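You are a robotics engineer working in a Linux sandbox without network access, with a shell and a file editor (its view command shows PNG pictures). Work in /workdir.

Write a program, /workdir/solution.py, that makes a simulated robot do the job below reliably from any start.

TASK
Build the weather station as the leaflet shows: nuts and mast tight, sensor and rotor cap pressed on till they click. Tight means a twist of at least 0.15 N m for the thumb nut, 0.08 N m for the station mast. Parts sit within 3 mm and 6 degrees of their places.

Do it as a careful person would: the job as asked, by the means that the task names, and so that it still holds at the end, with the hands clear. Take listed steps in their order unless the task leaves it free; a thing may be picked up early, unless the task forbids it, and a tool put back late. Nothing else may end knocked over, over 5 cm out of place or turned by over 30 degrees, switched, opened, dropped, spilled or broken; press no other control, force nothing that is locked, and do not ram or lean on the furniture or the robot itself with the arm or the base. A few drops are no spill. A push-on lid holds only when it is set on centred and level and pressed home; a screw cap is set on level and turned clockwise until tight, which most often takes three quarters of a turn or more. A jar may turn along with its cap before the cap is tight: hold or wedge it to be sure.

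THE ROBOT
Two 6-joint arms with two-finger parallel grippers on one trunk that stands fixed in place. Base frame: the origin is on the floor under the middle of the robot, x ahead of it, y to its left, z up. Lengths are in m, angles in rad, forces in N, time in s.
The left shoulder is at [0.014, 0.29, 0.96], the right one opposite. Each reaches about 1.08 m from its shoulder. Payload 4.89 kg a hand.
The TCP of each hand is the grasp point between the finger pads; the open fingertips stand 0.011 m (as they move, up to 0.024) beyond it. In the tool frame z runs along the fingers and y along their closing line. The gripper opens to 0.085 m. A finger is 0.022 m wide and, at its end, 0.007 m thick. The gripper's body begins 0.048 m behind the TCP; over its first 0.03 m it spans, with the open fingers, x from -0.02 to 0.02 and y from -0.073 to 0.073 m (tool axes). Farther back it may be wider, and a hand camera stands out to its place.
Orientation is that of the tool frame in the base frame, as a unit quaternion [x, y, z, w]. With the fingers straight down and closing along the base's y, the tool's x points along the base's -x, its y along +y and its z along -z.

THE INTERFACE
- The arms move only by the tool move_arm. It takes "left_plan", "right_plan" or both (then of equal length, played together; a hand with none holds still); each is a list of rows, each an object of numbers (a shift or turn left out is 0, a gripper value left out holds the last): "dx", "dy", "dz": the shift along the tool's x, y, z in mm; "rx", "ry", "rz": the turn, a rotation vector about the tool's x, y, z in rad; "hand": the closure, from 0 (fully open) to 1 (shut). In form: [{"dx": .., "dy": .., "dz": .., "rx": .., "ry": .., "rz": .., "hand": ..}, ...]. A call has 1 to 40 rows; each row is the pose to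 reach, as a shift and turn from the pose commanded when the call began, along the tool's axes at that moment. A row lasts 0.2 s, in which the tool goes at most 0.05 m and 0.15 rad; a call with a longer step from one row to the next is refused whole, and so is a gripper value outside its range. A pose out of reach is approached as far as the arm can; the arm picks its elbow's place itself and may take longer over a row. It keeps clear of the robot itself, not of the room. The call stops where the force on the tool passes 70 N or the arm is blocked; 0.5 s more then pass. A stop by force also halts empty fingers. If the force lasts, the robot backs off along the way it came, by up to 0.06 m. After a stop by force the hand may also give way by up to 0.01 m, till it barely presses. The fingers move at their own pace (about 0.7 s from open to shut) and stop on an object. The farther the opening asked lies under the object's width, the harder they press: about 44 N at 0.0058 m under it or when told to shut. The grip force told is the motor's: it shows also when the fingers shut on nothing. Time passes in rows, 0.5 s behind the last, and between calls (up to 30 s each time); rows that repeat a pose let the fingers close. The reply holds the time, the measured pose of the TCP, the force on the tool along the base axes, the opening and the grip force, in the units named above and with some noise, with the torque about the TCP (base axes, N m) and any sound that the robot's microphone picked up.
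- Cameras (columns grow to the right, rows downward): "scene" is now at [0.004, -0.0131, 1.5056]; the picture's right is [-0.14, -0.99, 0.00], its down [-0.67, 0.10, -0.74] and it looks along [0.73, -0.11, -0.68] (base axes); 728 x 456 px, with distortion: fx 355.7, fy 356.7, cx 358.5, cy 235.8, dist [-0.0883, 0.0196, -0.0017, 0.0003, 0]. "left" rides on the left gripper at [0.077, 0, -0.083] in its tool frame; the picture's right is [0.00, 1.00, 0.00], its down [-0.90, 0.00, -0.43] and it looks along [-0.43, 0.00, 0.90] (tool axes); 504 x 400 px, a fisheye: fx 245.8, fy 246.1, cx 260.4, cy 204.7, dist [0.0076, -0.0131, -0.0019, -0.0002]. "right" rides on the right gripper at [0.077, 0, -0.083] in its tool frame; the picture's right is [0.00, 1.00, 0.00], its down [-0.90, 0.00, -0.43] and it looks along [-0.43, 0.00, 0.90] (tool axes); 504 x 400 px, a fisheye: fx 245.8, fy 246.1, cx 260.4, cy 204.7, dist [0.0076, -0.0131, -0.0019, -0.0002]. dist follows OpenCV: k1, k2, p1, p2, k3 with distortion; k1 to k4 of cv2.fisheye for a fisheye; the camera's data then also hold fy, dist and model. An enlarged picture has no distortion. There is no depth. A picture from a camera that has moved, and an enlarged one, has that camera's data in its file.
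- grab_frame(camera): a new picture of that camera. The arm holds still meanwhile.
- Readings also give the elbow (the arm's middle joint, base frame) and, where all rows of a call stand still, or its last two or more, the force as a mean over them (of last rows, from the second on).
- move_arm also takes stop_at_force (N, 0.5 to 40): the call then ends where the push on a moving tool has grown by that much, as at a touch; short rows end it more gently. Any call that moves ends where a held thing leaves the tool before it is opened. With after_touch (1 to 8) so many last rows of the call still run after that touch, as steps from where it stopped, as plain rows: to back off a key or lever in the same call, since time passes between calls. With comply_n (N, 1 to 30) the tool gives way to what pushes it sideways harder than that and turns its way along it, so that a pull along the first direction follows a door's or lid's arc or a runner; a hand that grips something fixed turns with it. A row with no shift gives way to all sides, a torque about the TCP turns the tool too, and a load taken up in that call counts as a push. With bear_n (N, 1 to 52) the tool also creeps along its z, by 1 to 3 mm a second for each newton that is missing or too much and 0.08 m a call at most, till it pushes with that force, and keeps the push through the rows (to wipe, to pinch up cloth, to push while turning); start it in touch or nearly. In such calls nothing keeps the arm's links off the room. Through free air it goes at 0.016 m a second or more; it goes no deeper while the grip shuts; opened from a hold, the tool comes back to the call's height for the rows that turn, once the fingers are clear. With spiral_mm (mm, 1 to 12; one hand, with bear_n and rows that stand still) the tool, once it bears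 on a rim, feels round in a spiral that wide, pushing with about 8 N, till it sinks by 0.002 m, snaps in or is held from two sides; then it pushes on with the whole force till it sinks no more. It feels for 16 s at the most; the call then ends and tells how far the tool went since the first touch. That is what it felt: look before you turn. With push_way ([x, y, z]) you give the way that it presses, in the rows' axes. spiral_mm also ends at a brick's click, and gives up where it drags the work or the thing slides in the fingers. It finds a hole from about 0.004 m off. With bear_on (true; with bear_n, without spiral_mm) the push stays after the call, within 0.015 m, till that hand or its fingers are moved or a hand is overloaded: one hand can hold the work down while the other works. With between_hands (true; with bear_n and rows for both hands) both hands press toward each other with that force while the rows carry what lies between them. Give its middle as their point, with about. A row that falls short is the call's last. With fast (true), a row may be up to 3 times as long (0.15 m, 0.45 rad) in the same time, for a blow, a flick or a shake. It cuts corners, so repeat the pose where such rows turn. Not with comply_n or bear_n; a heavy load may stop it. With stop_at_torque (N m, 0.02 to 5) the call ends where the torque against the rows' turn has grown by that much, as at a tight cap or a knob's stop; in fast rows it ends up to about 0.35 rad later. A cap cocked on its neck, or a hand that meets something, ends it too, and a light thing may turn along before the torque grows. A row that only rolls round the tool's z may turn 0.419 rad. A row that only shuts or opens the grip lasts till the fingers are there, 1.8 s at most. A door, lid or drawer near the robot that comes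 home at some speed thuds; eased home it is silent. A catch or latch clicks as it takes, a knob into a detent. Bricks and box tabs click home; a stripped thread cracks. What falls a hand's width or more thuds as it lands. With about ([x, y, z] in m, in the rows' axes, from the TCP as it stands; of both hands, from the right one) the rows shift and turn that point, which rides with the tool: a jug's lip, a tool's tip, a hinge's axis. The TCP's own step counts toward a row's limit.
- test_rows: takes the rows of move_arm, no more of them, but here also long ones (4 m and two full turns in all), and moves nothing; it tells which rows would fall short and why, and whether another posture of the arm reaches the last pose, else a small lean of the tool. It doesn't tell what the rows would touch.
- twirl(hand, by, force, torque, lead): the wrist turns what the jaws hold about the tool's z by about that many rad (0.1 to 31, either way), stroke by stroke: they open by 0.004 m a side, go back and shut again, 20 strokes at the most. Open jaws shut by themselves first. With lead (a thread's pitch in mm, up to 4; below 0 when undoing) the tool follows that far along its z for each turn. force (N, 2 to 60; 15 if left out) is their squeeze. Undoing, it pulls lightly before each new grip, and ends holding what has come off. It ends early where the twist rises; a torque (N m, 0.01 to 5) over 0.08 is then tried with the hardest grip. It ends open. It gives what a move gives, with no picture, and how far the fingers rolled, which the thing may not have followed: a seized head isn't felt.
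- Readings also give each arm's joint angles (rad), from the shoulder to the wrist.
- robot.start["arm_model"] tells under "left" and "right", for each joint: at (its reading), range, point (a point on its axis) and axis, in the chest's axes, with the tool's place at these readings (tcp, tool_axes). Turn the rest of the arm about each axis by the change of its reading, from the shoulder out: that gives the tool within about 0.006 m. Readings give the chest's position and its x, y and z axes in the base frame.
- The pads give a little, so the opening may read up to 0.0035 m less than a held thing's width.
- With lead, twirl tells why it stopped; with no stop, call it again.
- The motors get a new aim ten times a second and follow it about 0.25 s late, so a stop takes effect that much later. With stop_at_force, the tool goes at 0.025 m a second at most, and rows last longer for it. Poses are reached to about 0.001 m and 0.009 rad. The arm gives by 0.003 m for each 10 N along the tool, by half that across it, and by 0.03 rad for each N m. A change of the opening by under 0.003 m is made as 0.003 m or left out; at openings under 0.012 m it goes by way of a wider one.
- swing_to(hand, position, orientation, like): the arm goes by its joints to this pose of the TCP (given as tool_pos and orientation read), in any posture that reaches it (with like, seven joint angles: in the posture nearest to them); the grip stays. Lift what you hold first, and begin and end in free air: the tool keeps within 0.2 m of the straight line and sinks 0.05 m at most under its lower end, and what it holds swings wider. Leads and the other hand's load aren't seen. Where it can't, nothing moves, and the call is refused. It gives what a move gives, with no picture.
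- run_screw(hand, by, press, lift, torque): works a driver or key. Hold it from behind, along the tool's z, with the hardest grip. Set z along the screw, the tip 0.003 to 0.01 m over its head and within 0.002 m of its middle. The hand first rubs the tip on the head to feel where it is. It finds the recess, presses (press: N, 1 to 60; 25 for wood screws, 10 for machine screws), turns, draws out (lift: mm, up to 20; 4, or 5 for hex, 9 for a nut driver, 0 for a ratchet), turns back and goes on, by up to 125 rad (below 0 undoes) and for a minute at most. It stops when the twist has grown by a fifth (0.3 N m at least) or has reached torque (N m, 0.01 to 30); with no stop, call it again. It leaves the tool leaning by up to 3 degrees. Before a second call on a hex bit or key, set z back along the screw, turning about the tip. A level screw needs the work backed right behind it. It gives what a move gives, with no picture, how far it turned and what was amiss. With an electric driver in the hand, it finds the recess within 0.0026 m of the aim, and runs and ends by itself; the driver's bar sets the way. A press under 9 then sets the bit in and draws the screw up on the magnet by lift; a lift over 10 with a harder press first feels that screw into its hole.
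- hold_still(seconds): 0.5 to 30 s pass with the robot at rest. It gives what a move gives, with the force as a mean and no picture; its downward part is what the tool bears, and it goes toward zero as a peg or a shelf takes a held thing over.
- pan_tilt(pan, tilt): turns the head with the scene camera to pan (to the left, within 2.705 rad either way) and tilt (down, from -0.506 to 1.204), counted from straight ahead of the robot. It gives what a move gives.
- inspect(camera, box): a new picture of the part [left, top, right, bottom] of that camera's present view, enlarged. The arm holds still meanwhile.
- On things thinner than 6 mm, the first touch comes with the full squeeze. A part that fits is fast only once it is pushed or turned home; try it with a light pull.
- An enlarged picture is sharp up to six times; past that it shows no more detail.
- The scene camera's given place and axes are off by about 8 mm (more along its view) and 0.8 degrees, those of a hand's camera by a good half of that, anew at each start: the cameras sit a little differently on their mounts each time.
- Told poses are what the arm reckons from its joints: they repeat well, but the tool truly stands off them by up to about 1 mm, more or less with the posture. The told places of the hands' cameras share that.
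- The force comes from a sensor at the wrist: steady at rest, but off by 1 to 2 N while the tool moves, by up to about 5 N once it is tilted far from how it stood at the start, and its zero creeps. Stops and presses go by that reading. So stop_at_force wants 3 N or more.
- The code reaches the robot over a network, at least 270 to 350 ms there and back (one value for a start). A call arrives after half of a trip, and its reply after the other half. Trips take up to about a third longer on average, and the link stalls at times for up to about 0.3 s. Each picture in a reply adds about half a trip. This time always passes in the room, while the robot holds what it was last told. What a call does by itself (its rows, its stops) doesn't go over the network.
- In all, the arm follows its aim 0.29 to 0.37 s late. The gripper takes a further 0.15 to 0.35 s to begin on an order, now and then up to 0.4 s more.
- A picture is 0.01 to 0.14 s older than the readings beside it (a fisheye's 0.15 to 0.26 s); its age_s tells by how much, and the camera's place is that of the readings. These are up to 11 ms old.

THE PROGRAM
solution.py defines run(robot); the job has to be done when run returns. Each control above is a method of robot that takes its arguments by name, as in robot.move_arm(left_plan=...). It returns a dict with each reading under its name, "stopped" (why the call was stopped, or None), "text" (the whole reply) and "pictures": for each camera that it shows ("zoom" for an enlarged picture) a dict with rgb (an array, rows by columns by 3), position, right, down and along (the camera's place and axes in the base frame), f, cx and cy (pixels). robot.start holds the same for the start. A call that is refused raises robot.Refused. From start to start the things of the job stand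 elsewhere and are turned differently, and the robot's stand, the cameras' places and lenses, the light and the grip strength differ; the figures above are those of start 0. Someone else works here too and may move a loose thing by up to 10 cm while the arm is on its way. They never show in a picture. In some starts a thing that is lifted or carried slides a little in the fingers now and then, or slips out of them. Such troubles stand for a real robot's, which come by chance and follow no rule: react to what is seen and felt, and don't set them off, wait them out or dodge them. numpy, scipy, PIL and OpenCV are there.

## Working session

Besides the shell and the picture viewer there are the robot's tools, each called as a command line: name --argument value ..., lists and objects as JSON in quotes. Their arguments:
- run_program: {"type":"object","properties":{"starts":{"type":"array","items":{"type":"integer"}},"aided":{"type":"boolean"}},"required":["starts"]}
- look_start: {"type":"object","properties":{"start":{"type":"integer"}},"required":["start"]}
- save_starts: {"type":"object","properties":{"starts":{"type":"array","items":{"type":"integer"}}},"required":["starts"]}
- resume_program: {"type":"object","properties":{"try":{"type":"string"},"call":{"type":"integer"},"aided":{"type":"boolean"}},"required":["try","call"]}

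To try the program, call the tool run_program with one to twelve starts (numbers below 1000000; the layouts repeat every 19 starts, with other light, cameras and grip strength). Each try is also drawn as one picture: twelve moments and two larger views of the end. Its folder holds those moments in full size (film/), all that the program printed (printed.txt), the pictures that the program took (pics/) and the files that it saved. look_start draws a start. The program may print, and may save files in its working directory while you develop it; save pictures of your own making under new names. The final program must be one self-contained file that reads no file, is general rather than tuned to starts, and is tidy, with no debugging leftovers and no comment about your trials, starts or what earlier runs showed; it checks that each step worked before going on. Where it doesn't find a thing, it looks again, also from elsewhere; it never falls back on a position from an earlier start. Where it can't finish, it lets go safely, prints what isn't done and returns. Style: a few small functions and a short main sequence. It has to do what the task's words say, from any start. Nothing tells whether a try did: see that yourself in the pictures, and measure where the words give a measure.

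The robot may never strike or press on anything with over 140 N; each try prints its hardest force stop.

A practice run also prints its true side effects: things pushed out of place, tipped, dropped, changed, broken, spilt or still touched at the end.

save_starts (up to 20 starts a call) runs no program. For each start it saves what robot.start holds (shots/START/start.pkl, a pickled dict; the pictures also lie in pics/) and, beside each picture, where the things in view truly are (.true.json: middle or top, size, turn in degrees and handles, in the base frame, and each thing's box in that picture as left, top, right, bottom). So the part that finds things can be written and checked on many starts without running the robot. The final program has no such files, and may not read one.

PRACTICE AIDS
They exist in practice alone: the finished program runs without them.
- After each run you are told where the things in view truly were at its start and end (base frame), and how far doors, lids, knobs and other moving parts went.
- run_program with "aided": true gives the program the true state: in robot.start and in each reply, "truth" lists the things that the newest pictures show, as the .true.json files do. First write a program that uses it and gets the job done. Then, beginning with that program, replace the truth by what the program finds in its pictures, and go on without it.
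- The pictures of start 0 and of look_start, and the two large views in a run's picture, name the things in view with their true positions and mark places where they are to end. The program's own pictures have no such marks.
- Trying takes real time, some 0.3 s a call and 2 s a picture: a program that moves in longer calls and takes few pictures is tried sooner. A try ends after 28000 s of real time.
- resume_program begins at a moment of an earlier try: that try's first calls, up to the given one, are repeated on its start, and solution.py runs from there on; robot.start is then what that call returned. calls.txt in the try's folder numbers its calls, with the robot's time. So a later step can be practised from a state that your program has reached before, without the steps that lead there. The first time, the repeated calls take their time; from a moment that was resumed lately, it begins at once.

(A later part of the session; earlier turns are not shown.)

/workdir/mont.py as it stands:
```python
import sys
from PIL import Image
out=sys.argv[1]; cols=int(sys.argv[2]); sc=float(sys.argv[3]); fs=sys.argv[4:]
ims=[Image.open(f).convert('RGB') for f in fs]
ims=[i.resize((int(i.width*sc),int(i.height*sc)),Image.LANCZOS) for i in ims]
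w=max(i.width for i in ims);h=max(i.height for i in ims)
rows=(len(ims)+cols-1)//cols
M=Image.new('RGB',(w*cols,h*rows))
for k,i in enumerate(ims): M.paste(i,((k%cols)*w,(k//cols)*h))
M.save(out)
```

run_program --starts '[1,2,3,4,5,6,7,8,9]' --aided true

```text
start 1: the program ran to its end; ended at 9 s after 10 calls; force stops 0; side effects: none; picture: runs/004_start1/film.png
truly, at the start (base frame, m): station foot middle [0.691, -0.13, 0.802], turned -97.0 degrees; shield louvre middle [0.716, 0.037, 0.747], turned -5.0 degrees; shield louvre middle [0.683, 0.349, 0.747], turned 71.0 degrees; shield roof middle [0.861, -0.032, 0.753], turned 142.0 degrees; shield spacer middle [0.675, 0.125, 0.748], turned -15.0 degrees; shield spacer middle [1.031, 0.082, 0.748], turned 156.0 degrees; shield spacer middle [0.828, 0.148, 0.756], turned -165.0 degrees; shield spacer middle [0.967, 0.215, 0.748], turned 81.0 degrees; shield spacer middle [0.839, 0.064, 0.748], turned 53.0 degrees; shield spacer middle [0.838, 0.358, 0.748], turned -146.0 degrees; wind vane middle [1.005, -0.061, 0.754], turned -112.0 degrees; spindle collar middle [0.917, -0.286, 0.749], turned 62.0 degrees; rotor hub middle [0.825, -0.231, 0.748], turned 141.0 degrees; wind cup middle [0.671, -0.266, 0.747], turned -112.0 degrees; wind cup middle [0.738, -0.617, 0.747], turned 75.0 degrees; wind cup middle [0.665, -0.516, 0.75], turned -113.0 degrees
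truly, at the end (base frame, m): station foot middle [0.691, -0.13, 0.802], turned -97.0 degrees; shield louvre middle [0.716, 0.037, 0.747], turned -5.0 degrees; shield louvre middle [0.683, 0.349, 0.747], turned 71.0 degrees; shield roof middle [0.861, -0.032, 0.753], turned 142.0 degrees; shield spacer middle [0.675, 0.125, 0.748], turned -15.0 degrees; shield spacer middle [1.031, 0.082, 0.748], turned 156.0 degrees; shield spacer middle [0.828, 0.148, 0.756], turned -165.0 degrees; shield spacer middle [0.967, 0.215, 0.748], turned 81.0 degrees; shield spacer middle [0.839, 0.064, 0.748], turned 53.0 degrees; shield spacer middle [0.838, 0.358, 0.748], turned -146.0 degrees; wind vane middle [1.005, -0.061, 0.754], turned -112.0 degrees; spindle collar middle [0.917, -0.286, 0.749], turned 62.0 degrees; rotor hub middle [0.825, -0.231, 0.748], turned 141.0 degrees; wind cup middle [0.671, -0.266, 0.747], turned -112.0 degrees; wind cup middle [0.738, -0.617, 0.747], turned 75.0 degrees; wind cup middle [0.665, -0.516, 0.75], turned -113.0 degrees

start 2: the program ran to its end; ended at 10 s after 10 calls; force stops 0; side effects: none; picture: runs/004_start2/film.png
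truly, at the start (base frame, m): station foot middle [0.709, -0.157, 0.802], turned -166.0 degrees; shield louvre middle [0.736, 0.007, 0.747], turned 72.0 degrees; shield louvre middle [0.953, 0.123, 0.747], turned 101.0 degrees; shield roof middle [0.888, -0.029, 0.753], turned 176.0 degrees; shield spacer middle [0.879, 0.13, 0.747], turned -119.0 degrees; shield spacer middle [0.63, -0.025, 0.748], turned 109.0 degrees; shield spacer middle [0.899, 0.285, 0.748], turned -120.0 degrees; shield spacer middle [0.775, 0.099, 0.748], turned -34.0 degrees; shield spacer middle [0.666, 0.152, 0.748], turned -96.0 degrees; shield spacer middle [0.75, 0.302, 0.748], turned -69.0 degrees; wind vane middle [0.937, -0.253, 0.754], turned 110.0 degrees; spindle collar middle [0.637, -0.459, 0.749], turned 0.0 degrees; rotor hub middle [1.037, -0.241, 0.748], turned -29.0 degrees; wind cup middle [0.71, -0.271, 0.748], turned 58.0 degrees; wind cup middle [0.79, -0.581, 0.747], turned -164.0 degrees; wind cup middle [0.914, -0.555, 0.747], turned -118.0 degrees
truly, at the end (base frame, m): station foot middle [0.709, -0.157, 0.802], turned -166.0 degrees; shield louvre middle [0.736, 0.007, 0.747], turned 72.0 degrees; shield louvre middle [0.953, 0.123, 0.747], turned 101.0 degrees; shield roof middle [0.888, -0.029, 0.753], turned 176.0 degrees; shield spacer middle [0.879, 0.13, 0.747], turned -119.0 degrees; shield spacer middle [0.63, -0.025, 0.748], turned 109.0 degrees; shield spacer middle [0.899, 0.285, 0.748], turned -120.0 degrees; shield spacer middle [0.775, 0.099, 0.748], turned -34.0 degrees; shield spacer middle [0.666, 0.152, 0.748], turned -96.0 degrees; shield spacer middle [0.75, 0.302, 0.748], turned -69.0 degrees; wind vane middle [0.937, -0.253, 0.754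], turned 110.0 degrees; spindle collar middle [0.637, -0.459, 0.749], turned 0.0 degrees; rotor hub middle [1.037, -0.241, 0.748], turned -29.0 degrees; wind cup middle [0.71, -0.271, 0.748], turned 58.0 degrees; wind cup middle [0.79, -0.581, 0.747], turned -164.0 degrees; wind cup middle [0.914, -0.555, 0.747], turned -118.0 degrees

start 3: the program ran to its end; ended at 9 s after 10 calls; force stops 0; side effects: none; picture: runs/004_start3/film.png
truly, at the start (base frame, m): station foot middle [0.868, -0.176, 0.802], turned -86.0 degrees; shield louvre middle [0.695, 0.046, 0.747], turned 89.0 degrees; shield louvre middle [0.702, -0.136, 0.747], turned 161.0 degrees; shield roof middle [0.878, 0.022, 0.753], turned -98.0 degrees; shield spacer middle [0.629, 0.264, 0.748], turned 3.0 degrees; shield spacer middle [0.941, -0.003, 0.748], turned -137.0 degrees; shield spacer middle [0.817, -0.034, 0.748], turned -82.0 degrees; shield spacer middle [0.78, -0.056, 0.748], turned -132.0 degrees; shield spacer middle [0.642, 0.299, 0.748], turned -126.0 degrees; shield spacer middle [0.985, -0.001, 0.748], turned 46.0 degrees; wind vane middle [0.967, -0.525, 0.754], turned 150.0 degrees; spindle collar middle [0.741, -0.245, 0.749], turned 12.0 degrees; rotor hub middle [0.653, -0.293, 0.748], turned 162.0 degrees; wind cup middle [0.728, -0.578, 0.747], turned 70.0 degrees; wind cup middle [0.961, -0.219, 0.747], turned -95.0 degrees; wind cup middle [0.952, -0.395, 0.747], turned -175.0 degrees
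truly, at the end (base frame, m): station foot middle [0.868, -0.176, 0.802], turned -86.0 degrees; shield louvre middle [0.695, 0.046, 0.747], turned 89.0 degrees; shield louvre middle [0.702, -0.136, 0.747], turned 161.0 degrees; shield roof middle [0.878, 0.022, 0.753], turned -98.0 degrees; shield spacer middle [0.629, 0.264, 0.748], turned 3.0 degrees; shield spacer middle [0.941, -0.003, 0.748], turned -137.0 degrees; shield spacer middle [0.817, -0.034, 0.748], turned -82.0 degrees; shield spacer middle [0.78, -0.056, 0.748], turned -132.0 degrees; shield spacer middle [0.642, 0.299, 0.748], turned -126.0 degrees; shield spacer middle [0.985, -0.001, 0.748], turned 46.0 degrees; wind vane middle [0.967, -0.525, 0.754], turned 150.0 degrees; spindle collar middle [0.741, -0.245, 0.749], turned 12.0 degrees; rotor hub middle [0.653, -0.293, 0.748], turned 162.0 degrees; wind cup middle [0.728, -0.578, 0.747], turned 70.0 degrees; wind cup middle [0.961, -0.219, 0.747], turned -95.0 degrees; wind cup middle [0.952, -0.395, 0.747], turned -175.0 degrees

start 4: the program ran to its end; ended at 9 s after 10 calls; force stops 0; side effects: none; picture: runs/004_start4/film.png
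truly, at the start (base frame, m): station foot middle [0.961, -0.161, 0.802], turned 131.0 degrees; shield louvre middle [0.748, -0.016, 0.747], turned -75.0 degrees; shield louvre middle [0.868, 0.054, 0.747], turned -70.0 degrees; shield roof middle [0.985, 0.161, 0.753], turned -100.0 degrees; shield spacer middle [0.963, 0.347, 0.748], turned 68.0 degrees; shield spacer middle [0.697, 0.237, 0.748], turned -50.0 degrees; shield spacer middle [0.822, -0.149, 0.748], turned 93.0 degrees; shield spacer middle [0.76, 0.16, 0.756], turned -5.0 degrees; shield spacer middle [0.682, 0.076, 0.748], turned 74.0 degrees; shield spacer middle [0.973, 0.04, 0.748], turned -39.0 degrees; wind vane middle [0.737, -0.353, 0.756], turned -178.0 degrees; spindle collar middle [0.734, -0.262, 0.749], turned -63.0 degrees; rotor hub middle [0.777, -0.62, 0.748], turned -62.0 degrees; wind cup middle [0.723, -0.496, 0.748], turned -62.0 degrees; wind cup middle [0.962, -0.429, 0.747], turned -153.0 degrees; wind cup middle [0.923, -0.476, 0.753], turned -177.0 degrees
truly, at the end (base frame, m): station foot middle [0.961, -0.161, 0.802], turned 131.0 degrees; shield louvre middle [0.748, -0.016, 0.747], turned -75.0 degrees; shield louvre middle [0.868, 0.054, 0.747], turned -70.0 degrees; shield roof middle [0.985, 0.161, 0.753], turned -100.0 degrees; shield spacer middle [0.963, 0.347, 0.748], turned 68.0 degrees; shield spacer middle [0.697, 0.237, 0.748], turned -50.0 degrees; shield spacer middle [0.822, -0.149, 0.748], turned 93.0 degrees; shield spacer middle [0.76, 0.16, 0.756], turned -5.0 degrees; shield spacer middle [0.682, 0.076, 0.748], turned 74.0 degrees; shield spacer middle [0.973, 0.04, 0.748], turned -39.0 degrees; wind vane middle [0.737, -0.353, 0.756],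 turned -178.0 degrees; spindle collar middle [0.734, -0.262, 0.749], turned -63.0 degrees; rotor hub middle [0.777, -0.62, 0.748], turned -62.0 degrees; wind cup middle [0.723, -0.496, 0.748], turned -62.0 degrees; wind cup middle [0.962, -0.429, 0.747], turned -153.0 degrees; wind cup middle [0.923, -0.476, 0.753], turned -177.0 degrees

start 5: the program ran to its end; ended at 10 s after 10 calls; force stops 0; side effects: none; picture: runs/004_start5/film.png
truly, at the start (base frame, m): station foot middle [0.838, -0.168, 0.802], turned -179.0 degrees; shield louvre middle [0.71, -0.015, 0.747], turned -94.0 degrees; shield louvre middle [0.8, -0.023, 0.747], turned -99.0 degrees; shield roof middle [0.88, -0.015, 0.753], turned -90.0 degrees; shield spacer middle [0.682, -0.23, 0.748], turned 64.0 degrees; shield spacer middle [0.637, -0.087, 0.748], turned -77.0 degrees; shield spacer middle [0.974, -0.035, 0.748], turned 20.0 degrees; shield spacer middle [0.703, 0.076, 0.748], turned -111.0 degrees; shield spacer middle [0.886, 0.277, 0.748], turned -78.0 degrees; shield spacer middle [0.784, 0.234, 0.748], turned 178.0 degrees; wind vane middle [0.757, -0.306, 0.754], turned 42.0 degrees; spindle collar middle [0.793, -0.661, 0.749], turned 69.0 degrees; rotor hub middle [0.72, -0.683, 0.748], turned 86.0 degrees; wind cup middle [0.979, -0.516, 0.747], turned -25.0 degrees; wind cup middle [0.748, -0.533, 0.756], turned -178.0 degrees; wind cup middle [0.953, -0.292, 0.748], turned -123.0 degrees
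truly, at the end (base frame, m): station foot middle [0.838, -0.168, 0.802], turned -179.0 degrees; shield louvre middle [0.71, -0.015, 0.747], turned -94.0 degrees; shield louvre middle [0.8, -0.023, 0.747], turned -99.0 degrees; shield roof middle [0.88, -0.015, 0.753], turned -90.0 degrees; shield spacer middle [0.682, -0.23, 0.748], turned 64.0 degrees; shield spacer middle [0.637, -0.087, 0.748], turned -77.0 degrees; shield spacer middle [0.974, -0.035, 0.748], turned 20.0 degrees; shield spacer middle [0.703, 0.076, 0.748], turned -111.0 degrees; shield spacer middle [0.886, 0.277, 0.748], turned -78.0 degrees; shield spacer middle [0.784, 0.234, 0.748], turned 178.0 degrees; wind vane middle [0.757, -0.306, 0.754], turned 42.0 degrees; spindle collar middle [0.793, -0.661, 0.749], turned 69.0 degrees; rotor hub middle [0.72, -0.683, 0.748], turned 86.0 degrees; wind cup middle [0.979, -0.516, 0.747], turned -25.0 degrees; wind cup middle [0.748, -0.533, 0.756], turned -178.0 degrees; wind cup middle [0.953, -0.292, 0.748], turned -123.0 degrees

start 6: the program ran to its end; ended at 10 s after 10 calls; force stops 0; side effects: none; picture: runs/004_start6/film.png
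truly, at the start (base frame, m): station foot middle [0.821, -0.129, 0.802], turned -88.0 degrees; shield louvre middle [0.706, 0.019, 0.747], turned -99.0 degrees; shield louvre middle [0.79, 0.035, 0.747], turned -90.0 degrees; shield roof middle [0.897, 0.064, 0.753], turned 179.0 degrees; shield spacer middle [0.669, 0.184, 0.748], turned -42.0 degrees; shield spacer middle [0.997, 0.028, 0.748], turned -22.0 degrees; shield spacer middle [0.647, 0.142, 0.748], turned 66.0 degrees; shield spacer middle [0.637, -0.046, 0.748], turned -171.0 degrees; shield spacer middle [0.682, 0.314, 0.748], turned -91.0 degrees; shield spacer middle [0.961, -0.22, 0.748], turned 68.0 degrees; wind vane middle [0.669, -0.374, 0.754], turned -67.0 degrees; spindle collar middle [0.859, -0.371, 0.757], turned 32.0 degrees; rotor hub middle [0.679, -0.523, 0.748], turned -2.0 degrees; wind cup middle [0.66, -0.128, 0.748], turned -153.0 degrees; wind cup middle [0.794, -0.608, 0.748], turned 82.0 degrees; wind cup middle [0.694, -0.248, 0.747], turned -154.0 degrees
truly, at the end (base frame, m): station foot middle [0.821, -0.129, 0.802], turned -88.0 degrees; shield louvre middle [0.706, 0.019, 0.747], turned -99.0 degrees; shield louvre middle [0.79, 0.035, 0.747], turned -90.0 degrees; shield roof middle [0.897, 0.064, 0.753], turned 179.0 degrees; shield spacer middle [0.669, 0.184, 0.748], turned -42.0 degrees; shield spacer middle [0.997, 0.028, 0.748], turned -22.0 degrees; shield spacer middle [0.647, 0.142, 0.748], turned 66.0 degrees; shield spacer middle [0.637, -0.046, 0.748], turned -171.0 degrees; shield spacer middle [0.682, 0.314, 0.748], turned -91.0 degrees; wind vane middle [0.669, -0.374, 0.754], turned -67.0 degrees; spindle collar middle [0.859, -0.371, 0.757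], turned 32.0 degrees; rotor hub middle [0.679, -0.523, 0.748], turned -2.0 degrees; wind cup middle [0.66, -0.128, 0.748], turned -153.0 degrees; wind cup middle [0.794, -0.608, 0.748], turned 82.0 degrees; wind cup middle [0.694, -0.248, 0.747], turned -154.0 degrees; air sensor middle [0.902, 0.337, 0.748], turned 109.0 degrees

start 7: the program ran to its end; ended at 9 s after 10 calls; force stops 0; side effects: none; picture: runs/004_start7/film.png
truly, at the start (base frame, m): station foot middle [0.905, -0.267, 0.802], turned -4.0 degrees; shield louvre middle [0.683, -0.209, 0.747], turned -179.0 degrees; shield louvre middle [0.859, 0.248, 0.747], turned -1.0 degrees; shield roof middle [0.852, -0.057, 0.753], turned -101.0 degrees; shield spacer middle [0.678, -0.031, 0.748], turned 79.0 degrees; shield spacer middle [0.754, 0.038, 0.756], turned -94.0 degrees; shield spacer middle [1.012, -0.037, 0.748], turned 153.0 degrees; shield spacer middle [0.818, -0.166, 0.748], turned 165.0 degrees; shield spacer middle [0.961, -0.135, 0.748], turned -79.0 degrees; shield spacer middle [0.778, -0.135, 0.748], turned 85.0 degrees; wind vane middle [0.706, -0.323, 0.754], turned 177.0 degrees; spindle collar middle [0.702, -0.274, 0.749], turned 160.0 degrees; rotor hub middle [0.856, -0.761, 0.748], turned 15.0 degrees; wind cup middle [0.676, -0.257, 0.747], turned 14.0 degrees; wind cup middle [0.721, -0.117, 0.748], turned 122.0 degrees; wind cup middle [0.923, -0.658, 0.747], turned -17.0 degrees
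truly, at the end (base frame, m): station foot middle [0.905, -0.267, 0.802], turned -4.0 degrees; shield louvre middle [0.683, -0.209, 0.747], turned -179.0 degrees; shield louvre middle [0.859, 0.248, 0.747], turned -1.0 degrees; shield roof middle [0.852, -0.057, 0.753], turned -101.0 degrees; shield spacer middle [0.678, -0.031, 0.748], turned 79.0 degrees; shield spacer middle [0.754, 0.038, 0.756], turned -94.0 degrees; shield spacer middle [1.012, -0.037, 0.748], turned 153.0 degrees; shield spacer middle [0.818, -0.166, 0.748], turned 165.0 degrees; shield spacer middle [0.961, -0.135, 0.748], turned -79.0 degrees; shield spacer middle [0.778, -0.135, 0.748], turned 85.0 degrees; wind vane middle [0.706, -0.323, 0.754], turned 177.0 degrees; spindle collar middle [0.702, -0.274, 0.749], turned 160.0 degrees; rotor hub middle [0.856, -0.761, 0.748], turned 15.0 degrees; wind cup middle [0.676, -0.257, 0.747], turned 14.0 degrees; wind cup middle [0.721, -0.117, 0.748], turned 122.0 degrees; wind cup middle [0.923, -0.658, 0.747], turned -17.0 degrees

start 8: the program ran to its end; ended at 10 s after 10 calls; force stops 0; side effects: none; picture: runs/004_start8/film.png
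truly, at the start (base frame, m): station foot middle [0.84, -0.2, 0.802], turned -90.0 degrees; shield louvre middle [0.677, -0.022, 0.747], turned -103.0 degrees; shield louvre middle [0.688, -0.234, 0.747], turned -177.0 degrees; shield roof middle [0.802, -0.018, 0.753], turned 4.0 degrees; shield spacer middle [0.61, 0.017, 0.748], turned 163.0 degrees; shield spacer middle [0.687, 0.152, 0.748], turned -95.0 degrees; shield spacer middle [0.772, 0.107, 0.756], turned 39.0 degrees; shield spacer middle [0.686, 0.077, 0.748], turned -12.0 degrees; shield spacer middle [0.992, -0.119, 0.748], turned -156.0 degrees; shield spacer middle [0.744, -0.111, 0.748], turned -161.0 degrees; wind vane middle [0.995, -0.229, 0.754], turned -106.0 degrees; spindle collar middle [0.792, -0.51, 0.757], turned -1.0 degrees; rotor hub middle [0.887, -0.718, 0.748], turned -131.0 degrees; wind cup middle [0.66, -0.512, 0.748], turned 97.0 degrees; wind cup middle [0.714, -0.336, 0.748], turned -150.0 degrees; wind cup middle [0.954, -0.581, 0.747], turned -22.0 degrees
truly, at the end (base frame, m): station foot middle [0.84, -0.2, 0.802], turned -90.0 degrees; shield louvre middle [0.677, -0.022, 0.747], turned -103.0 degrees; shield louvre middle [0.688, -0.234, 0.747], turned -177.0 degrees; shield roof middle [0.802, -0.018, 0.753], turned 4.0 degrees; shield spacer middle [0.61, 0.017, 0.748], turned 163.0 degrees; shield spacer middle [0.687, 0.152, 0.748], turned -95.0 degrees; shield spacer middle [0.772, 0.107, 0.756], turned 39.0 degrees; shield spacer middle [0.686, 0.077, 0.748], turned -12.0 degrees; shield spacer middle [0.992, -0.119, 0.748], turned -156.0 degrees; shield spacer middle [0.744, -0.111, 0.748], turned -161.0 degrees; wind vane middle [0.995, -0.229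, 0.754], turned -106.0 degrees; spindle collar middle [0.792, -0.51, 0.757], turned -1.0 degrees; rotor hub middle [0.887, -0.718, 0.748], turned -131.0 degrees; wind cup middle [0.66, -0.512, 0.748], turned 97.0 degrees; wind cup middle [0.714, -0.336, 0.748], turned -150.0 degrees; wind cup middle [0.954, -0.581, 0.747], turned -22.0 degrees

start 9: the program ran to its end; ended at 10 s after 10 calls; force stops 0; side effects: none; picture: runs/004_start9/film.png
truly, at the start (base frame, m): station foot middle [0.887, -0.15, 0.802], turned -91.0 degrees; shield louvre middle [0.697, 0.037, 0.747], turned -73.0 degrees; shield louvre middle [0.804, 0.021, 0.747], turned -86.0 degrees; shield roof middle [1.006, 0.126, 0.753], turned 35.0 degrees; shield spacer middle [0.636, 0.146, 0.748], turned 21.0 degrees; shield spacer middle [0.891, 0.186, 0.748], turned -129.0 degrees; shield spacer middle [0.74, 0.174, 0.756], turned 56.0 degrees; shield spacer middle [0.66, 0.229, 0.748], turned -147.0 degrees; shield spacer middle [0.669, 0.304, 0.748], turned 17.0 degrees; shield spacer middle [0.817, 0.187, 0.756], turned 147.0 degrees; wind vane middle [0.929, -0.34, 0.762], turned 135.0 degrees; spindle collar middle [0.915, -0.523, 0.757], turned -97.0 degrees; rotor hub middle [0.731, -0.223, 0.748], turned -13.0 degrees; wind cup middle [0.721, -0.636, 0.747], turned -59.0 degrees; wind cup middle [0.637, -0.208, 0.747], turned -71.0 degrees; wind cup middle [0.664, -0.487, 0.748], turned -83.0 degrees
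truly, at the end (base frame, m): station foot middle [0.887, -0.15, 0.802], turned -91.0 degrees; shield louvre middle [0.697, 0.037, 0.747], turned -73.0 degrees; shield louvre middle [0.804, 0.021, 0.747], turned -86.0 degrees; shield roof middle [1.006, 0.126, 0.753], turned 35.0 degrees; shield spacer middle [0.636, 0.146, 0.748], turned 21.0 degrees; shield spacer middle [0.891, 0.186, 0.748], turned -129.0 degrees; shield spacer middle [0.74, 0.174, 0.756], turned 56.0 degrees; shield spacer middle [0.66, 0.229, 0.748], turned -147.0 degrees; shield spacer middle [0.669, 0.304, 0.748], turned 17.0 degrees; shield spacer middle [0.817, 0.187, 0.756], turned 147.0 degrees; wind vane middle [0.929, -0.34, 0.762], turned 135.0 degrees; spindle collar middle [0.915, -0.523, 0.757], turned -97.0 degrees; rotor hub middle [0.731, -0.223, 0.748], turned -13.0 degrees; wind cup middle [0.721, -0.636, 0.747], turned -59.0 degrees; wind cup middle [0.637, -0.208, 0.747], turned -71.0 degrees; wind cup middle [0.664, -0.487, 0.748], turned -83.0 degrees
```

run_program --starts '[10,11,12,13,14,15,16,17,18,0]' --aided true

```text
start 10: the program ran to its end; ended at 10 s after 10 calls; force stops 0; side effects: none; picture: runs/005_start10/film.png
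truly, at the start (base frame, m): station foot middle [0.812, -0.129, 0.802], turned 7.0 degrees; shield louvre middle [0.731, 0.028, 0.747], turned 109.0 degrees; shield louvre middle [0.854, 0.031, 0.747], turned 89.0 degrees; shield roof middle [0.986, 0.102, 0.753], turned -35.0 degrees; shield spacer middle [0.647, 0.174, 0.748], turned 20.0 degrees; shield spacer middle [0.706, 0.306, 0.748], turned -174.0 degrees; shield spacer middle [0.681, 0.131, 0.748], turned -57.0 degrees; shield spacer middle [0.713, 0.172, 0.756], turned 142.0 degrees; shield spacer middle [0.631, 0.137, 0.748], turned -49.0 degrees; shield spacer middle [0.781, -0.227, 0.748], turned 112.0 degrees; wind vane middle [0.974, -0.273, 0.754], turned 44.0 degrees; spindle collar middle [0.944, -0.51, 0.749], turned 109.0 degrees; rotor hub middle [0.735, -0.372, 0.756], turned 93.0 degrees; wind cup middle [0.691, -0.55, 0.747], turned -166.0 degrees; wind cup middle [0.635, -0.188, 0.748], turned -93.0 degrees; wind cup middle [0.688, -0.455, 0.747], turned 145.0 degrees
truly, at the end (base frame, m): station foot middle [0.812, -0.129, 0.802], turned 7.0 degrees; shield louvre middle [0.731, 0.028, 0.747], turned 109.0 degrees; shield louvre middle [0.854, 0.031, 0.747], turned 89.0 degrees; shield roof middle [0.986, 0.102, 0.753], turned -35.0 degrees; shield spacer middle [0.647, 0.174, 0.748], turned 20.0 degrees; shield spacer middle [0.706, 0.306, 0.748], turned -174.0 degrees; shield spacer middle [0.681, 0.131, 0.748], turned -57.0 degrees; shield spacer middle [0.713, 0.172, 0.756], turned 142.0 degrees; shield spacer middle [0.631, 0.137, 0.748], turned -49.0 degrees; shield spacer middle [0.781, -0.227, 0.748], turned 112.0 degrees; wind vane middle [0.974, -0.273, 0.754],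 turned 44.0 degrees; spindle collar middle [0.944, -0.51, 0.749], turned 109.0 degrees; rotor hub middle [0.735, -0.372, 0.756], turned 93.0 degrees; wind cup middle [0.691, -0.55, 0.747], turned -166.0 degrees; wind cup middle [0.635, -0.188, 0.748], turned -93.0 degrees; wind cup middle [0.688, -0.455, 0.747], turned 145.0 degrees

start 11: the program ran to its end; ended at 10 s after 10 calls; force stops 0; side effects: none; picture: runs/005_start11/film.png
truly, at the start (base frame, m): station foot middle [0.955, -0.195, 0.802], turned 160.0 degrees; shield louvre middle [0.727, 0.005, 0.747], turned -160.0 degrees; shield louvre middle [0.858, 0.029, 0.747], turned -90.0 degrees; shield roof middle [0.978, 0.05, 0.753], turned -180.0 degrees; shield spacer middle [0.818, -0.074, 0.748], turned 138.0 degrees; shield spacer middle [0.958, 0.133, 0.748], turned -159.0 degrees; shield spacer middle [0.879, 0.129, 0.756], turned -114.0 degrees; shield spacer middle [0.705, 0.168, 0.748], turned 25.0 degrees; shield spacer middle [0.837, 0.327, 0.748], turned -51.0 degrees; wind vane middle [0.771, -0.458, 0.762], turned -98.0 degrees; spindle collar middle [0.812, -0.265, 0.749], turned 123.0 degrees; rotor hub middle [0.905, -0.499, 0.756], turned 104.0 degrees; wind cup middle [0.748, -0.217, 0.747], turned -64.0 degrees; wind cup middle [0.855, -0.664, 0.748], turned -55.0 degrees; wind cup middle [0.964, -0.459, 0.747], turned -115.0 degrees; air sensor middle [0.692, 0.119, 0.748], turned -60.0 degrees
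truly, at the end (base frame, m): station foot middle [0.955, -0.195, 0.802], turned 160.0 degrees; shield louvre middle [0.727, 0.005, 0.747], turned -160.0 degrees; shield louvre middle [0.858, 0.029, 0.747], turned -90.0 degrees; shield roof middle [0.978, 0.05, 0.753], turned -180.0 degrees; shield spacer middle [0.818, -0.074, 0.748], turned 138.0 degrees; shield spacer middle [0.958, 0.133, 0.748], turned -159.0 degrees; shield spacer middle [0.879, 0.129, 0.756], turned -114.0 degrees; shield spacer middle [0.705, 0.168, 0.748], turned 25.0 degrees; shield spacer middle [0.837, 0.327, 0.748], turned -51.0 degrees; shield spacer middle [0.935, -0.053, 0.748], turned -121.0 degrees; wind vane middle [0.771, -0.458, 0.762], turned -98.0 degrees; spindle collar middle [0.812, -0.265, 0.749], turned 123.0 degrees; rotor hub middle [0.905, -0.499, 0.756], turned 104.0 degrees; wind cup middle [0.748, -0.217, 0.747], turned -64.0 degrees; wind cup middle [0.855, -0.664, 0.748], turned -55.0 degrees; wind cup middle [0.964, -0.459, 0.747], turned -115.0 degrees

start 12: the program ran to its end; ended at 9 s after 10 calls; force stops 0; side effects: none; picture: runs/005_start12/film.png
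truly, at the start (base frame, m): station foot middle [0.857, -0.175, 0.802], turned 168.0 degrees; shield louvre middle [0.685, 0.04, 0.747], turned -88.0 degrees; shield louvre middle [0.782, 0.005, 0.747], turned -72.0 degrees; shield roof middle [0.873, 0.043, 0.753], turned -94.0 degrees; shield spacer middle [0.957, -0.004, 0.748], turned 84.0 degrees; shield spacer middle [0.916, 0.203, 0.748], turned 96.0 degrees; shield spacer middle [0.846, 0.134, 0.756], turned 92.0 degrees; shield spacer middle [0.938, 0.266, 0.748], turned -109.0 degrees; shield spacer middle [0.989, 0.217, 0.748], turned 118.0 degrees; shield spacer middle [0.72, -0.237, 0.748], turned -69.0 degrees; wind vane middle [0.663, -0.246, 0.754], turned -96.0 degrees; spindle collar middle [0.783, -0.613, 0.749], turned -143.0 degrees; rotor hub middle [0.904, -0.313, 0.756], turned -65.0 degrees; wind cup middle [0.65, -0.421, 0.747], turned 131.0 degrees; wind cup middle [0.687, -0.051, 0.748], turned 108.0 degrees; wind cup middle [0.776, -0.413, 0.756], turned 105.0 degrees
truly, at the end (base frame, m): station foot middle [0.857, -0.175, 0.802], turned 168.0 degrees; shield louvre middle [0.685, 0.04, 0.747], turned -88.0 degrees; shield louvre middle [0.782, 0.005, 0.747], turned -72.0 degrees; shield roof middle [0.873, 0.043, 0.753], turned -94.0 degrees; shield spacer middle [0.957, -0.004, 0.748], turned 84.0 degrees; shield spacer middle [0.916, 0.203, 0.748], turned 96.0 degrees; shield spacer middle [0.846, 0.134, 0.756], turned 92.0 degrees; shield spacer middle [0.938, 0.266, 0.748], turned -109.0 degrees; shield spacer middle [0.989, 0.217, 0.748], turned 118.0 degrees; shield spacer middle [0.72, -0.237, 0.748], turned -69.0 degrees; wind vane middle [0.663, -0.246, 0.754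], turned -96.0 degrees; spindle collar middle [0.783, -0.613, 0.749], turned -143.0 degrees; rotor hub middle [0.904, -0.313, 0.756], turned -65.0 degrees; wind cup middle [0.65, -0.421, 0.747], turned 131.0 degrees; wind cup middle [0.687, -0.051, 0.748], turned 108.0 degrees; wind cup middle [0.776, -0.413, 0.756], turned 105.0 degrees

start 13: the program ran to its end; ended at 9 s after 10 calls; force stops 0; side effects: none; picture: runs/005_start13/film.png
truly, at the start (base frame, m): station foot middle [0.941, -0.219, 0.802], turned 171.0 degrees; shield louvre middle [0.776, -0.006, 0.747], turned -77.0 degrees; shield louvre middle [0.762, -0.231, 0.747], turned 95.0 degrees; shield roof middle [0.904, -0.009, 0.753], turned -28.0 degrees; shield spacer middle [0.786, -0.141, 0.748], turned -172.0 degrees; shield spacer middle [0.686, -0.147, 0.748], turned -10.0 degrees; shield spacer middle [0.688, 0.224, 0.748], turned -163.0 degrees; shield spacer middle [0.742, 0.085, 0.756], turned -171.0 degrees; shield spacer middle [0.738, 0.18, 0.756], turned 170.0 degrees; shield spacer middle [0.834, 0.302, 0.748], turned 63.0 degrees; wind vane middle [0.792, -0.623, 0.76], turned 116.0 degrees; spindle collar middle [0.964, -0.32, 0.749], turned -98.0 degrees; rotor hub middle [0.912, -0.548, 0.748], turned 120.0 degrees; wind cup middle [0.73, -0.644, 0.747], turned 166.0 degrees; wind cup middle [0.657, -0.529, 0.753], turned 54.0 degrees; wind cup middle [0.679, -0.284, 0.748], turned -41.0 degrees
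truly, at the end (base frame, m): station foot middle [0.941, -0.219, 0.802], turned 171.0 degrees; shield louvre middle [0.776, -0.006, 0.747], turned -77.0 degrees; shield louvre middle [0.762, -0.231, 0.747], turned 95.0 degrees; shield roof middle [0.904, -0.009, 0.753], turned -28.0 degrees; shield spacer middle [0.786, -0.141, 0.748], turned -172.0 degrees; shield spacer middle [0.686, -0.147, 0.748], turned -10.0 degrees; shield spacer middle [0.688, 0.224, 0.748], turned -163.0 degrees; shield spacer middle [0.742, 0.085, 0.756], turned -171.0 degrees; shield spacer middle [0.738, 0.18, 0.756], turned 170.0 degrees; shield spacer middle [0.834, 0.302, 0.748], turned 63.0 degrees; wind vane middle [0.792, -0.623, 0.76], turned 116.0 degrees; spindle collar middle [0.964, -0.32, 0.749], turned -98.0 degrees; rotor hub middle [0.912, -0.548, 0.748], turned 120.0 degrees; wind cup middle [0.73, -0.644, 0.747], turned 166.0 degrees; wind cup middle [0.657, -0.529, 0.753], turned 54.0 degrees; wind cup middle [0.679, -0.284, 0.748], turned -41.0 degrees

start 14: the program ran to its end; ended at 10 s after 10 calls; force stops 0; side effects: none; picture: runs/005_start14/film.png
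truly, at the start (base frame, m): station foot middle [0.839, -0.07, 0.802], turned 83.0 degrees; shield louvre middle [0.673, 0.037, 0.747], turned -98.0 degrees; shield louvre middle [0.979, -0.072, 0.747], turned 95.0 degrees; shield roof middle [1.067, 0.1, 0.753], turned -70.0 degrees; shield spacer middle [0.811, 0.068, 0.748], turned -169.0 degrees; shield spacer middle [0.93, 0.065, 0.748], turned -53.0 degrees; shield spacer middle [0.744, 0.024, 0.748], turned 172.0 degrees; shield spacer middle [0.873, 0.073, 0.748], turned -22.0 degrees; shield spacer middle [0.831, 0.186, 0.756], turned 152.0 degrees; shield spacer middle [0.734, -0.061, 0.748], turned 48.0 degrees; wind vane middle [0.973, -0.229, 0.754], turned 115.0 degrees; spindle collar middle [0.733, -0.253, 0.749], turned 17.0 degrees; rotor hub middle [0.689, -0.187, 0.748], turned -128.0 degrees; wind cup middle [0.857, -0.291, 0.747], turned -164.0 degrees; wind cup middle [0.649, -0.375, 0.748], turned 82.0 degrees; wind cup middle [0.772, -0.215, 0.747], turned -91.0 degrees
truly, at the end (base frame, m): station foot middle [0.839, -0.07, 0.802], turned 83.0 degrees; shield louvre middle [0.673, 0.037, 0.747], turned -98.0 degrees; shield louvre middle [0.979, -0.072, 0.747], turned 95.0 degrees; shield roof middle [1.067, 0.1, 0.753], turned -70.0 degrees; shield spacer middle [0.811, 0.068, 0.748], turned -169.0 degrees; shield spacer middle [0.93, 0.065, 0.748], turned -53.0 degrees; shield spacer middle [0.744, 0.024, 0.748], turned 172.0 degrees; shield spacer middle [0.873, 0.073, 0.748], turned -22.0 degrees; shield spacer middle [0.831, 0.186, 0.756], turned 152.0 degrees; shield spacer middle [0.734, -0.061, 0.748], turned 48.0 degrees; wind vane middle [0.973, -0.229, 0.754], turned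 115.0 degrees; spindle collar middle [0.733, -0.253, 0.749], turned 17.0 degrees; rotor hub middle [0.689, -0.187, 0.748], turned -128.0 degrees; wind cup middle [0.857, -0.291, 0.747], turned -164.0 degrees; wind cup middle [0.649, -0.375, 0.748], turned 82.0 degrees; wind cup middle [0.772, -0.215, 0.747], turned -91.0 degrees

start 15: the program ran to its end; ended at 10 s after 10 calls; force stops 0; side effects: none; picture: runs/005_start15/film.png
truly, at the start (base frame, m): station foot middle [0.784, -0.153, 0.802], turned -90.0 degrees; shield louvre middle [0.654, 0.059, 0.747], turned -84.0 degrees; shield louvre middle [0.649, -0.134, 0.747], turned 66.0 degrees; shield roof middle [0.844, 0.066, 0.753], turned 172.0 degrees; shield spacer middle [0.647, 0.27, 0.748], turned 20.0 degrees; shield spacer middle [0.978, 0.177, 0.748], turned -1.0 degrees; shield spacer middle [0.985, 0.328, 0.748], turned 102.0 degrees; shield spacer middle [0.844, 0.006, 0.748], turned 29.0 degrees; shield spacer middle [0.737, -0.011, 0.748], turned 23.0 degrees; wind vane middle [0.936, -0.192, 0.754], turned 149.0 degrees; spindle collar middle [0.682, -0.36, 0.749], turned 95.0 degrees; rotor hub middle [0.666, -0.465, 0.748], turned -72.0 degrees; wind cup middle [0.65, -0.34, 0.747], turned 59.0 degrees; wind cup middle [0.986, -0.461, 0.747], turned 56.0 degrees; wind cup middle [0.914, -0.47, 0.749], turned 65.0 degrees; air sensor middle [0.655, 0.171, 0.748], turned 3.0 degrees
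truly, at the end (base frame, m): station foot middle [0.784, -0.153, 0.802], turned -90.0 degrees; shield louvre middle [0.654, 0.059, 0.747], turned -84.0 degrees; shield louvre middle [0.649, -0.134, 0.747], turned 66.0 degrees; shield roof middle [0.844, 0.066, 0.753], turned 172.0 degrees; shield spacer middle [0.647, 0.27, 0.748], turned 20.0 degrees; shield spacer middle [0.93, -0.036, 0.748], turned -94.0 degrees; shield spacer middle [0.978, 0.177, 0.748], turned -1.0 degrees; shield spacer middle [0.985, 0.328, 0.748], turned 102.0 degrees; shield spacer middle [0.844, 0.006, 0.748], turned 29.0 degrees; shield spacer middle [0.737, -0.011, 0.748], turned 23.0 degrees; wind vane middle [0.936, -0.192, 0.754], turned 149.0 degrees; spindle collar middle [0.682, -0.36, 0.749], turned 95.0 degrees; rotor hub middle [0.666, -0.465, 0.748], turned -72.0 degrees; wind cup middle [0.65, -0.34, 0.747], turned 59.0 degrees; wind cup middle [0.986, -0.461, 0.747], turned 56.0 degrees; wind cup middle [0.914, -0.47, 0.749], turned 65.0 degrees

start 16: the program ran to its end; ended at 9 s after 10 calls; force stops 0; side effects: none; picture: runs/005_start16/film.png
truly, at the start (base frame, m): station foot middle [0.79, -0.235, 0.802], turned 13.0 degrees; shield louvre middle [0.737, -0.077, 0.747], turned -82.0 degrees; shield louvre middle [0.869, -0.087, 0.747], turned 150.0 degrees; shield roof middle [1.009, 0.029, 0.753], turned 93.0 degrees; shield spacer middle [0.94, 0.014, 0.747], turned -159.0 degrees; shield spacer middle [0.948, 0.211, 0.748], turned 86.0 degrees; shield spacer middle [0.837, 0.004, 0.747], turned 176.0 degrees; shield spacer middle [0.886, 0.053, 0.756], turned 151.0 degrees; shield spacer middle [0.841, 0.21, 0.748],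 turned 124.0 degrees; shield spacer middle [0.889, 0.103, 0.756], turned -92.0 degrees; wind vane middle [0.998, -0.35, 0.754], turned -111.0 degrees; spindle collar middle [0.763, -0.73, 0.749], turned -96.0 degrees; rotor hub middle [0.9, -0.374, 0.748], turned 122.0 degrees; wind cup middle [0.688, -0.526, 0.747], turned 108.0 degrees; wind cup middle [0.954, -0.694, 0.748], turned -119.0 degrees; wind cup middle [0.799, -0.373, 0.747], turned -56.0 degrees
truly, at the end (base frame, m): station foot middle [0.79, -0.235, 0.802], turned 13.0 degrees; shield louvre middle [0.737, -0.077, 0.747], turned -82.0 degrees; shield louvre middle [0.869, -0.087, 0.747], turned 150.0 degrees; shield roof middle [1.009, 0.029, 0.753], turned 93.0 degrees; shield spacer middle [0.94, 0.014, 0.747], turned -159.0 degrees; shield spacer middle [0.948, 0.211, 0.748], turned 86.0 degrees; shield spacer middle [0.837, 0.004, 0.747], turned 176.0 degrees; shield spacer middle [0.886, 0.053, 0.756], turned 151.0 degrees; shield spacer middle [0.841, 0.21, 0.748], turned 124.0 degrees; shield spacer middle [0.889, 0.103, 0.756], turned -92.0 degrees; wind vane middle [0.998, -0.35, 0.754], turned -111.0 degrees; spindle collar middle [0.763, -0.73, 0.749], turned -96.0 degrees; rotor hub middle [0.9, -0.374, 0.748], turned 122.0 degrees; wind cup middle [0.688, -0.526, 0.747], turned 108.0 degrees; wind cup middle [0.954, -0.694, 0.748], turned -119.0 degrees; wind cup middle [0.799, -0.373, 0.747], turned -56.0 degrees

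start 17: the program ran to its end; ended at 10 s after 10 calls; force stops 0; side effects: none; picture: runs/005_start17/film.png
truly, at the start (base frame, m): station foot middle [0.849, -0.197, 0.802], turned -92.0 degrees; shield louvre middle [0.693, 0.003, 0.747], turned -82.0 degrees; shield louvre middle [0.691, -0.154, 0.747], turned 34.0 degrees; shield roof middle [0.899, -0.029, 0.753], turned 44.0 degrees; shield spacer middle [0.789, 0.039, 0.748], turned 29.0 degrees; shield spacer middle [0.983, 0.26, 0.748], turned -73.0 degrees; shield spacer middle [0.656, 0.289, 0.748], turned -27.0 degrees; shield spacer middle [0.824, 0.186, 0.756], turned 21.0 degrees; shield spacer middle [0.904, 0.159, 0.748], turned -65.0 degrees; shield spacer middle [0.84, 0.068, 0.747], turned -167.0 degrees; wind vane middle [1.004, -0.454, 0.754], turned -101.0 degrees; spindle collar middle [0.875, -0.537, 0.757], turned 82.0 degrees; rotor hub middle [0.919, -0.353, 0.748], turned -22.0 degrees; wind cup middle [0.791, -0.631, 0.748], turned 154.0 degrees; wind cup middle [0.691, -0.596, 0.748], turned 77.0 degrees; wind cup middle [0.726, -0.273, 0.748], turned -42.0 degrees
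truly, at the end (base frame, m): station foot middle [0.849, -0.197, 0.802], turned -92.0 degrees; shield louvre middle [0.693, 0.003, 0.747], turned -82.0 degrees; shield louvre middle [0.691, -0.154, 0.747], turned 34.0 degrees; shield roof middle [0.899, -0.029, 0.753], turned 44.0 degrees; shield spacer middle [0.789, 0.039, 0.748], turned 29.0 degrees; shield spacer middle [0.983, 0.26, 0.748], turned -73.0 degrees; shield spacer middle [0.656, 0.289, 0.748], turned -27.0 degrees; shield spacer middle [0.824, 0.186, 0.756], turned 21.0 degrees; shield spacer middle [0.904, 0.159, 0.748], turned -65.0 degrees; shield spacer middle [0.84, 0.068, 0.747], turned -167.0 degrees; wind vane middle [1.004, -0.454, 0.754], turned -101.0 degrees; spindle collar middle [0.875, -0.537, 0.757], turned 82.0 degrees; rotor hub middle [0.919, -0.353, 0.748], turned -22.0 degrees; wind cup middle [0.791, -0.631, 0.748], turned 154.0 degrees; wind cup middle [0.691, -0.596, 0.748], turned 77.0 degrees; wind cup middle [0.726, -0.273, 0.748], turned -42.0 degrees

start 18: the program ran to its end; ended at 9 s after 10 calls; force stops 0; side effects: none; picture: runs/005_start18/film.png
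truly, at the start (base frame, m): station foot middle [0.919, -0.241, 0.802], turned 160.0 degrees; shield louvre middle [0.644, 0.259, 0.747], turned -99.0 degrees; shield louvre middle [0.724, -0.216, 0.747], turned 102.0 degrees; shield roof middle [0.941, 0.036, 0.753], turned 4.0 degrees; shield spacer middle [0.768, 0.267, 0.748], turned -77.0 degrees; shield spacer middle [0.792, -0.211, 0.748], turned -17.0 degrees; shield spacer middle [0.652, 0.016, 0.748], turned -150.0 degrees; shield spacer middle [0.746, 0.162, 0.756], turned 14.0 degrees; shield spacer middle [0.822, -0.04, 0.748], turned -111.0 degrees; shield spacer middle [1.047, 0.057, 0.748], turned -132.0 degrees; wind vane middle [0.901, -0.537, 0.76], turned -176.0 degrees; spindle collar middle [0.773, -0.313, 0.749], turned -136.0 degrees; rotor hub middle [0.945, -0.385, 0.748], turned -151.0 degrees; wind cup middle [0.955, -0.472, 0.748], turned 39.0 degrees; wind cup middle [0.861, -0.671, 0.747], turned 27.0 degrees; wind cup middle [0.975, -0.605, 0.747], turned 92.0 degrees
truly, at the end (base frame, m): station foot middle [0.919, -0.241, 0.802], turned 160.0 degrees; shield louvre middle [0.644, 0.259, 0.747], turned -99.0 degrees; shield louvre middle [0.724, -0.216, 0.747], turned 102.0 degrees; shield roof middle [0.941, 0.036, 0.753], turned 4.0 degrees; shield spacer middle [0.768, 0.267, 0.748], turned -77.0 degrees; shield spacer middle [0.792, -0.211, 0.748], turned -17.0 degrees; shield spacer middle [0.652, 0.016, 0.748], turned -150.0 degrees; shield spacer middle [0.746, 0.162, 0.756], turned 14.0 degrees; shield spacer middle [0.822, -0.04, 0.748], turned -111.0 degrees; shield spacer middle [1.047, 0.057, 0.748], turned -132.0 degrees; wind vane middle [0.901, -0.537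, 0.76], turned -176.0 degrees; spindle collar middle [0.773, -0.313, 0.749], turned -136.0 degrees; rotor hub middle [0.945, -0.385, 0.748], turned -151.0 degrees; wind cup middle [0.955, -0.472, 0.748], turned 39.0 degrees; wind cup middle [0.861, -0.671, 0.747], turned 27.0 degrees; wind cup middle [0.975, -0.605, 0.747], turned 92.0 degrees

start 0: the program ran to its end; ended at 10 s after 10 calls; force stops 0; side effects: none; picture: runs/005_start0/film.png
truly, at the start (base frame, m): station foot middle [0.877, -0.193, 0.802], turned 4.0 degrees; shield louvre middle [0.716, -0.094, 0.747], turned -63.0 degrees; shield louvre middle [0.786, 0.075, 0.747], turned -165.0 degrees; shield roof middle [0.906, -0.068, 0.753], turned 163.0 degrees; shield spacer middle [0.654, 0.22, 0.748], turned -5.0 degrees; shield spacer middle [0.674, 0.137, 0.748], turned -108.0 degrees; shield spacer middle [0.695, 0.072, 0.748], turned 75.0 degrees; shield spacer middle [0.96, 0.329, 0.748], turned -37.0 degrees; shield spacer middle [0.801, -0.103, 0.748], turned 88.0 degrees; shield spacer middle [0.913, 0.021, 0.748], turned -134.0 degrees; wind vane middle [0.988, -0.43, 0.754], turned 120.0 degrees; spindle collar middle [0.638, -0.512, 0.749], turned 122.0 degrees; rotor hub middle [0.785, -0.629, 0.748], turned 140.0 degrees; wind cup middle [0.657, -0.436, 0.748], turned 53.0 degrees; wind cup middle [0.757, -0.432, 0.756], turned 144.0 degrees; wind cup middle [0.651, -0.268, 0.747], turned 112.0 degrees
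truly, at the end (base frame, m): station foot middle [0.877, -0.193, 0.802], turned 4.0 degrees; shield louvre middle [0.716, -0.094, 0.747], turned -63.0 degrees; shield louvre middle [0.786, 0.075, 0.747], turned -165.0 degrees; shield roof middle [0.906, -0.068, 0.753], turned 163.0 degrees; shield spacer middle [0.654, 0.22, 0.748], turned -5.0 degrees; shield spacer middle [0.674, 0.137, 0.748], turned -108.0 degrees; shield spacer middle [0.695, 0.072, 0.748], turned 75.0 degrees; shield spacer middle [0.96, 0.329, 0.748], turned -37.0 degrees; shield spacer middle [0.801, -0.103, 0.748], turned 88.0 degrees; shield spacer middle [0.913, 0.021, 0.748], turned -134.0 degrees; wind vane middle [0.988, -0.43, 0.754], turned 120.0 degrees; spindle collar middle [0.638, -0.512, 0.749], turned 122.0 degrees; rotor hub middle [0.785, -0.629, 0.748], turned 140.0 degrees; wind cup middle [0.657, -0.436, 0.748], turned 53.0 degrees; wind cup middle [0.757, -0.432, 0.756], turned 144.0 degrees; wind cup middle [0.651, -0.268, 0.747], turned 112.0 degrees
```

```bash
cd /workdir
cat > ortho.py <<'E'
import json,glob,sys,numpy as np,cv2
def load(f):
    p=json.load(open(f[:-4]+'.json')); p['rgb']=cv2.imread(f)[:,:,::-1]; return p
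def rundir(s): return f'runs/004_start{s}' if 1<=s<=9 else f'runs/005_start{s}'
def mosaic(s,scale=0.75):
    ps=[load(f) for f in sorted(glob.glob(rundir(s)+'/pics/*zoom.png'))]
    f=1850*scale
    ext=np.array([[(-p['cx'])/p['f'],(-p['cy'])/p['f'],(p['rgb'].shape[1]-p['cx'])/p['f'],(p['rgb'].shape[0]-p['cy'])/p['f']] for p in ps])
    x0,y0=ext[:,:2].min(0);x1,y1=ext[:,2:].max(0)
    M=np.zeros((int((y1-y0)*f),int((x1-x0)*f),3),np.uint8)
    for p in ps:
        k=f/p['f']
        A=np.array([[k,0,-p['cx']*k-x0*f],[0,k,-p['cy']*k-y0*f]])
        cv2.warpAffine(p['rgb'].copy(),A,M.shape[1::-1],M,borderMode=cv2.BORDER_TRANSPARENT)
    return M
if __name__=='__main__':
    for s in range(19):
        M=mosaic(s,0.85); h=M.shape[0]
        M=M[int(h*0.12):int(h*0.93)].copy()
        cv2.putText(M,str(s),(10,40),0,1.4,(255,255,0),3)
        cv2.imwrite(f'tmp/m{s}.png',M[:,:,::-1])
E
python3 ortho.py; python3 mont.py tmp/a.png 1 1 tmp/m1.png tmp/m2.png tmp/m4.png; python3 mont.py tmp/b.png 1 1 tmp/m7.png tmp/m9.png tmp/m13.png; python3 - <<'E'
import json
from ortho import rundir
for s in range(19):
    print(s,[(t['name'].split()[1],t['tilt'],round(t['centre'][2]-.74,3)) for t in json.load(open(rundir(s)+'/truth.json')) if t['tilt']!=0])
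print([t for t in json.load(open(rundir(11)+'/truth.json')) if 'sensor' in t['name']])
E
```

```text
0 [('cup', 76, 0.008), ('cup', 76, 0.016), ('cup', 90, 0.007)]
1 [('cup', 90, 0.007), ('cup', 90, 0.007), ('cup', 90, 0.01)]
2 [('spacer', 90, 0.007), ('cup', 76, 0.008), ('cup', 90, 0.007), ('cup', 90, 0.007)]
3 [('cup', 90, 0.007), ('cup', 90, 0.007), ('cup', 90, 0.007)]
4 [('vane', 5, 0.016), ('cup', 76, 0.008), ('cup', 90, 0.007), ('cup', 85, 0.013)]
5 [('cup', 90, 0.007), ('cup', 76, 0.016), ('cup', 76, 0.008)]
6 [('cup', 76, 0.008), ('cup', 76, 0.008), ('cup', 90, 0.007)]
7 [('cup', 90, 0.007), ('cup', 76, 0.008), ('cup', 90, 0.007)]
8 [('cup', 76, 0.008), ('cup', 76, 0.008), ('cup', 90, 0.007)]
9 [('cup', 90, 0.007), ('cup', 90, 0.007), ('cup', 76, 0.008)]
10 [('cup', 90, 0.007), ('cup', 76, 0.008), ('cup', 90, 0.007)]
11 [('cup', 90, 0.007), ('cup', 76, 0.008), ('cup', 90, 0.007), ('sensor', 90, 0.008)]
12 [('cup', 90, 0.007), ('cup', 76, 0.008), ('cup', 76, 0.016)]
13 [('vane', 6, 0.02), ('cup', 90, 0.007), ('cup', 83, 0.013), ('cup', 76, 0.008)]
14 [('cup', 90, 0.007), ('cup', 76, 0.008), ('cup', 90, 0.007)]
15 [('cup', 90, 0.007), ('cup', 90, 0.007), ('cup', 90, 0.009), ('sensor', 90, 0.008)]
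16 [('spacer', 90, 0.007), ('spacer', 90, 0.007), ('cup', 90, 0.007), ('cup', 76, 0.008), ('cup', 90, 0.007)]
17 [('spacer', 90, 0.007), ('cup', 76, 0.008), ('cup', 76, 0.008), ('cup', 76, 0.008)]
18 [('vane', 6, 0.02), ('cup', 76, 0.008), ('cup', 90, 0.007), ('cup', 90, 0.007)]
[{'name': 'air sensor', 'centre': [0.692, 0.119, 0.748], 'size': [0.016, 0.016, 0.034], 'yaw': -60.0, 'tilt': 90, 'foot_top_z': [0.74, 0.756]}]
```

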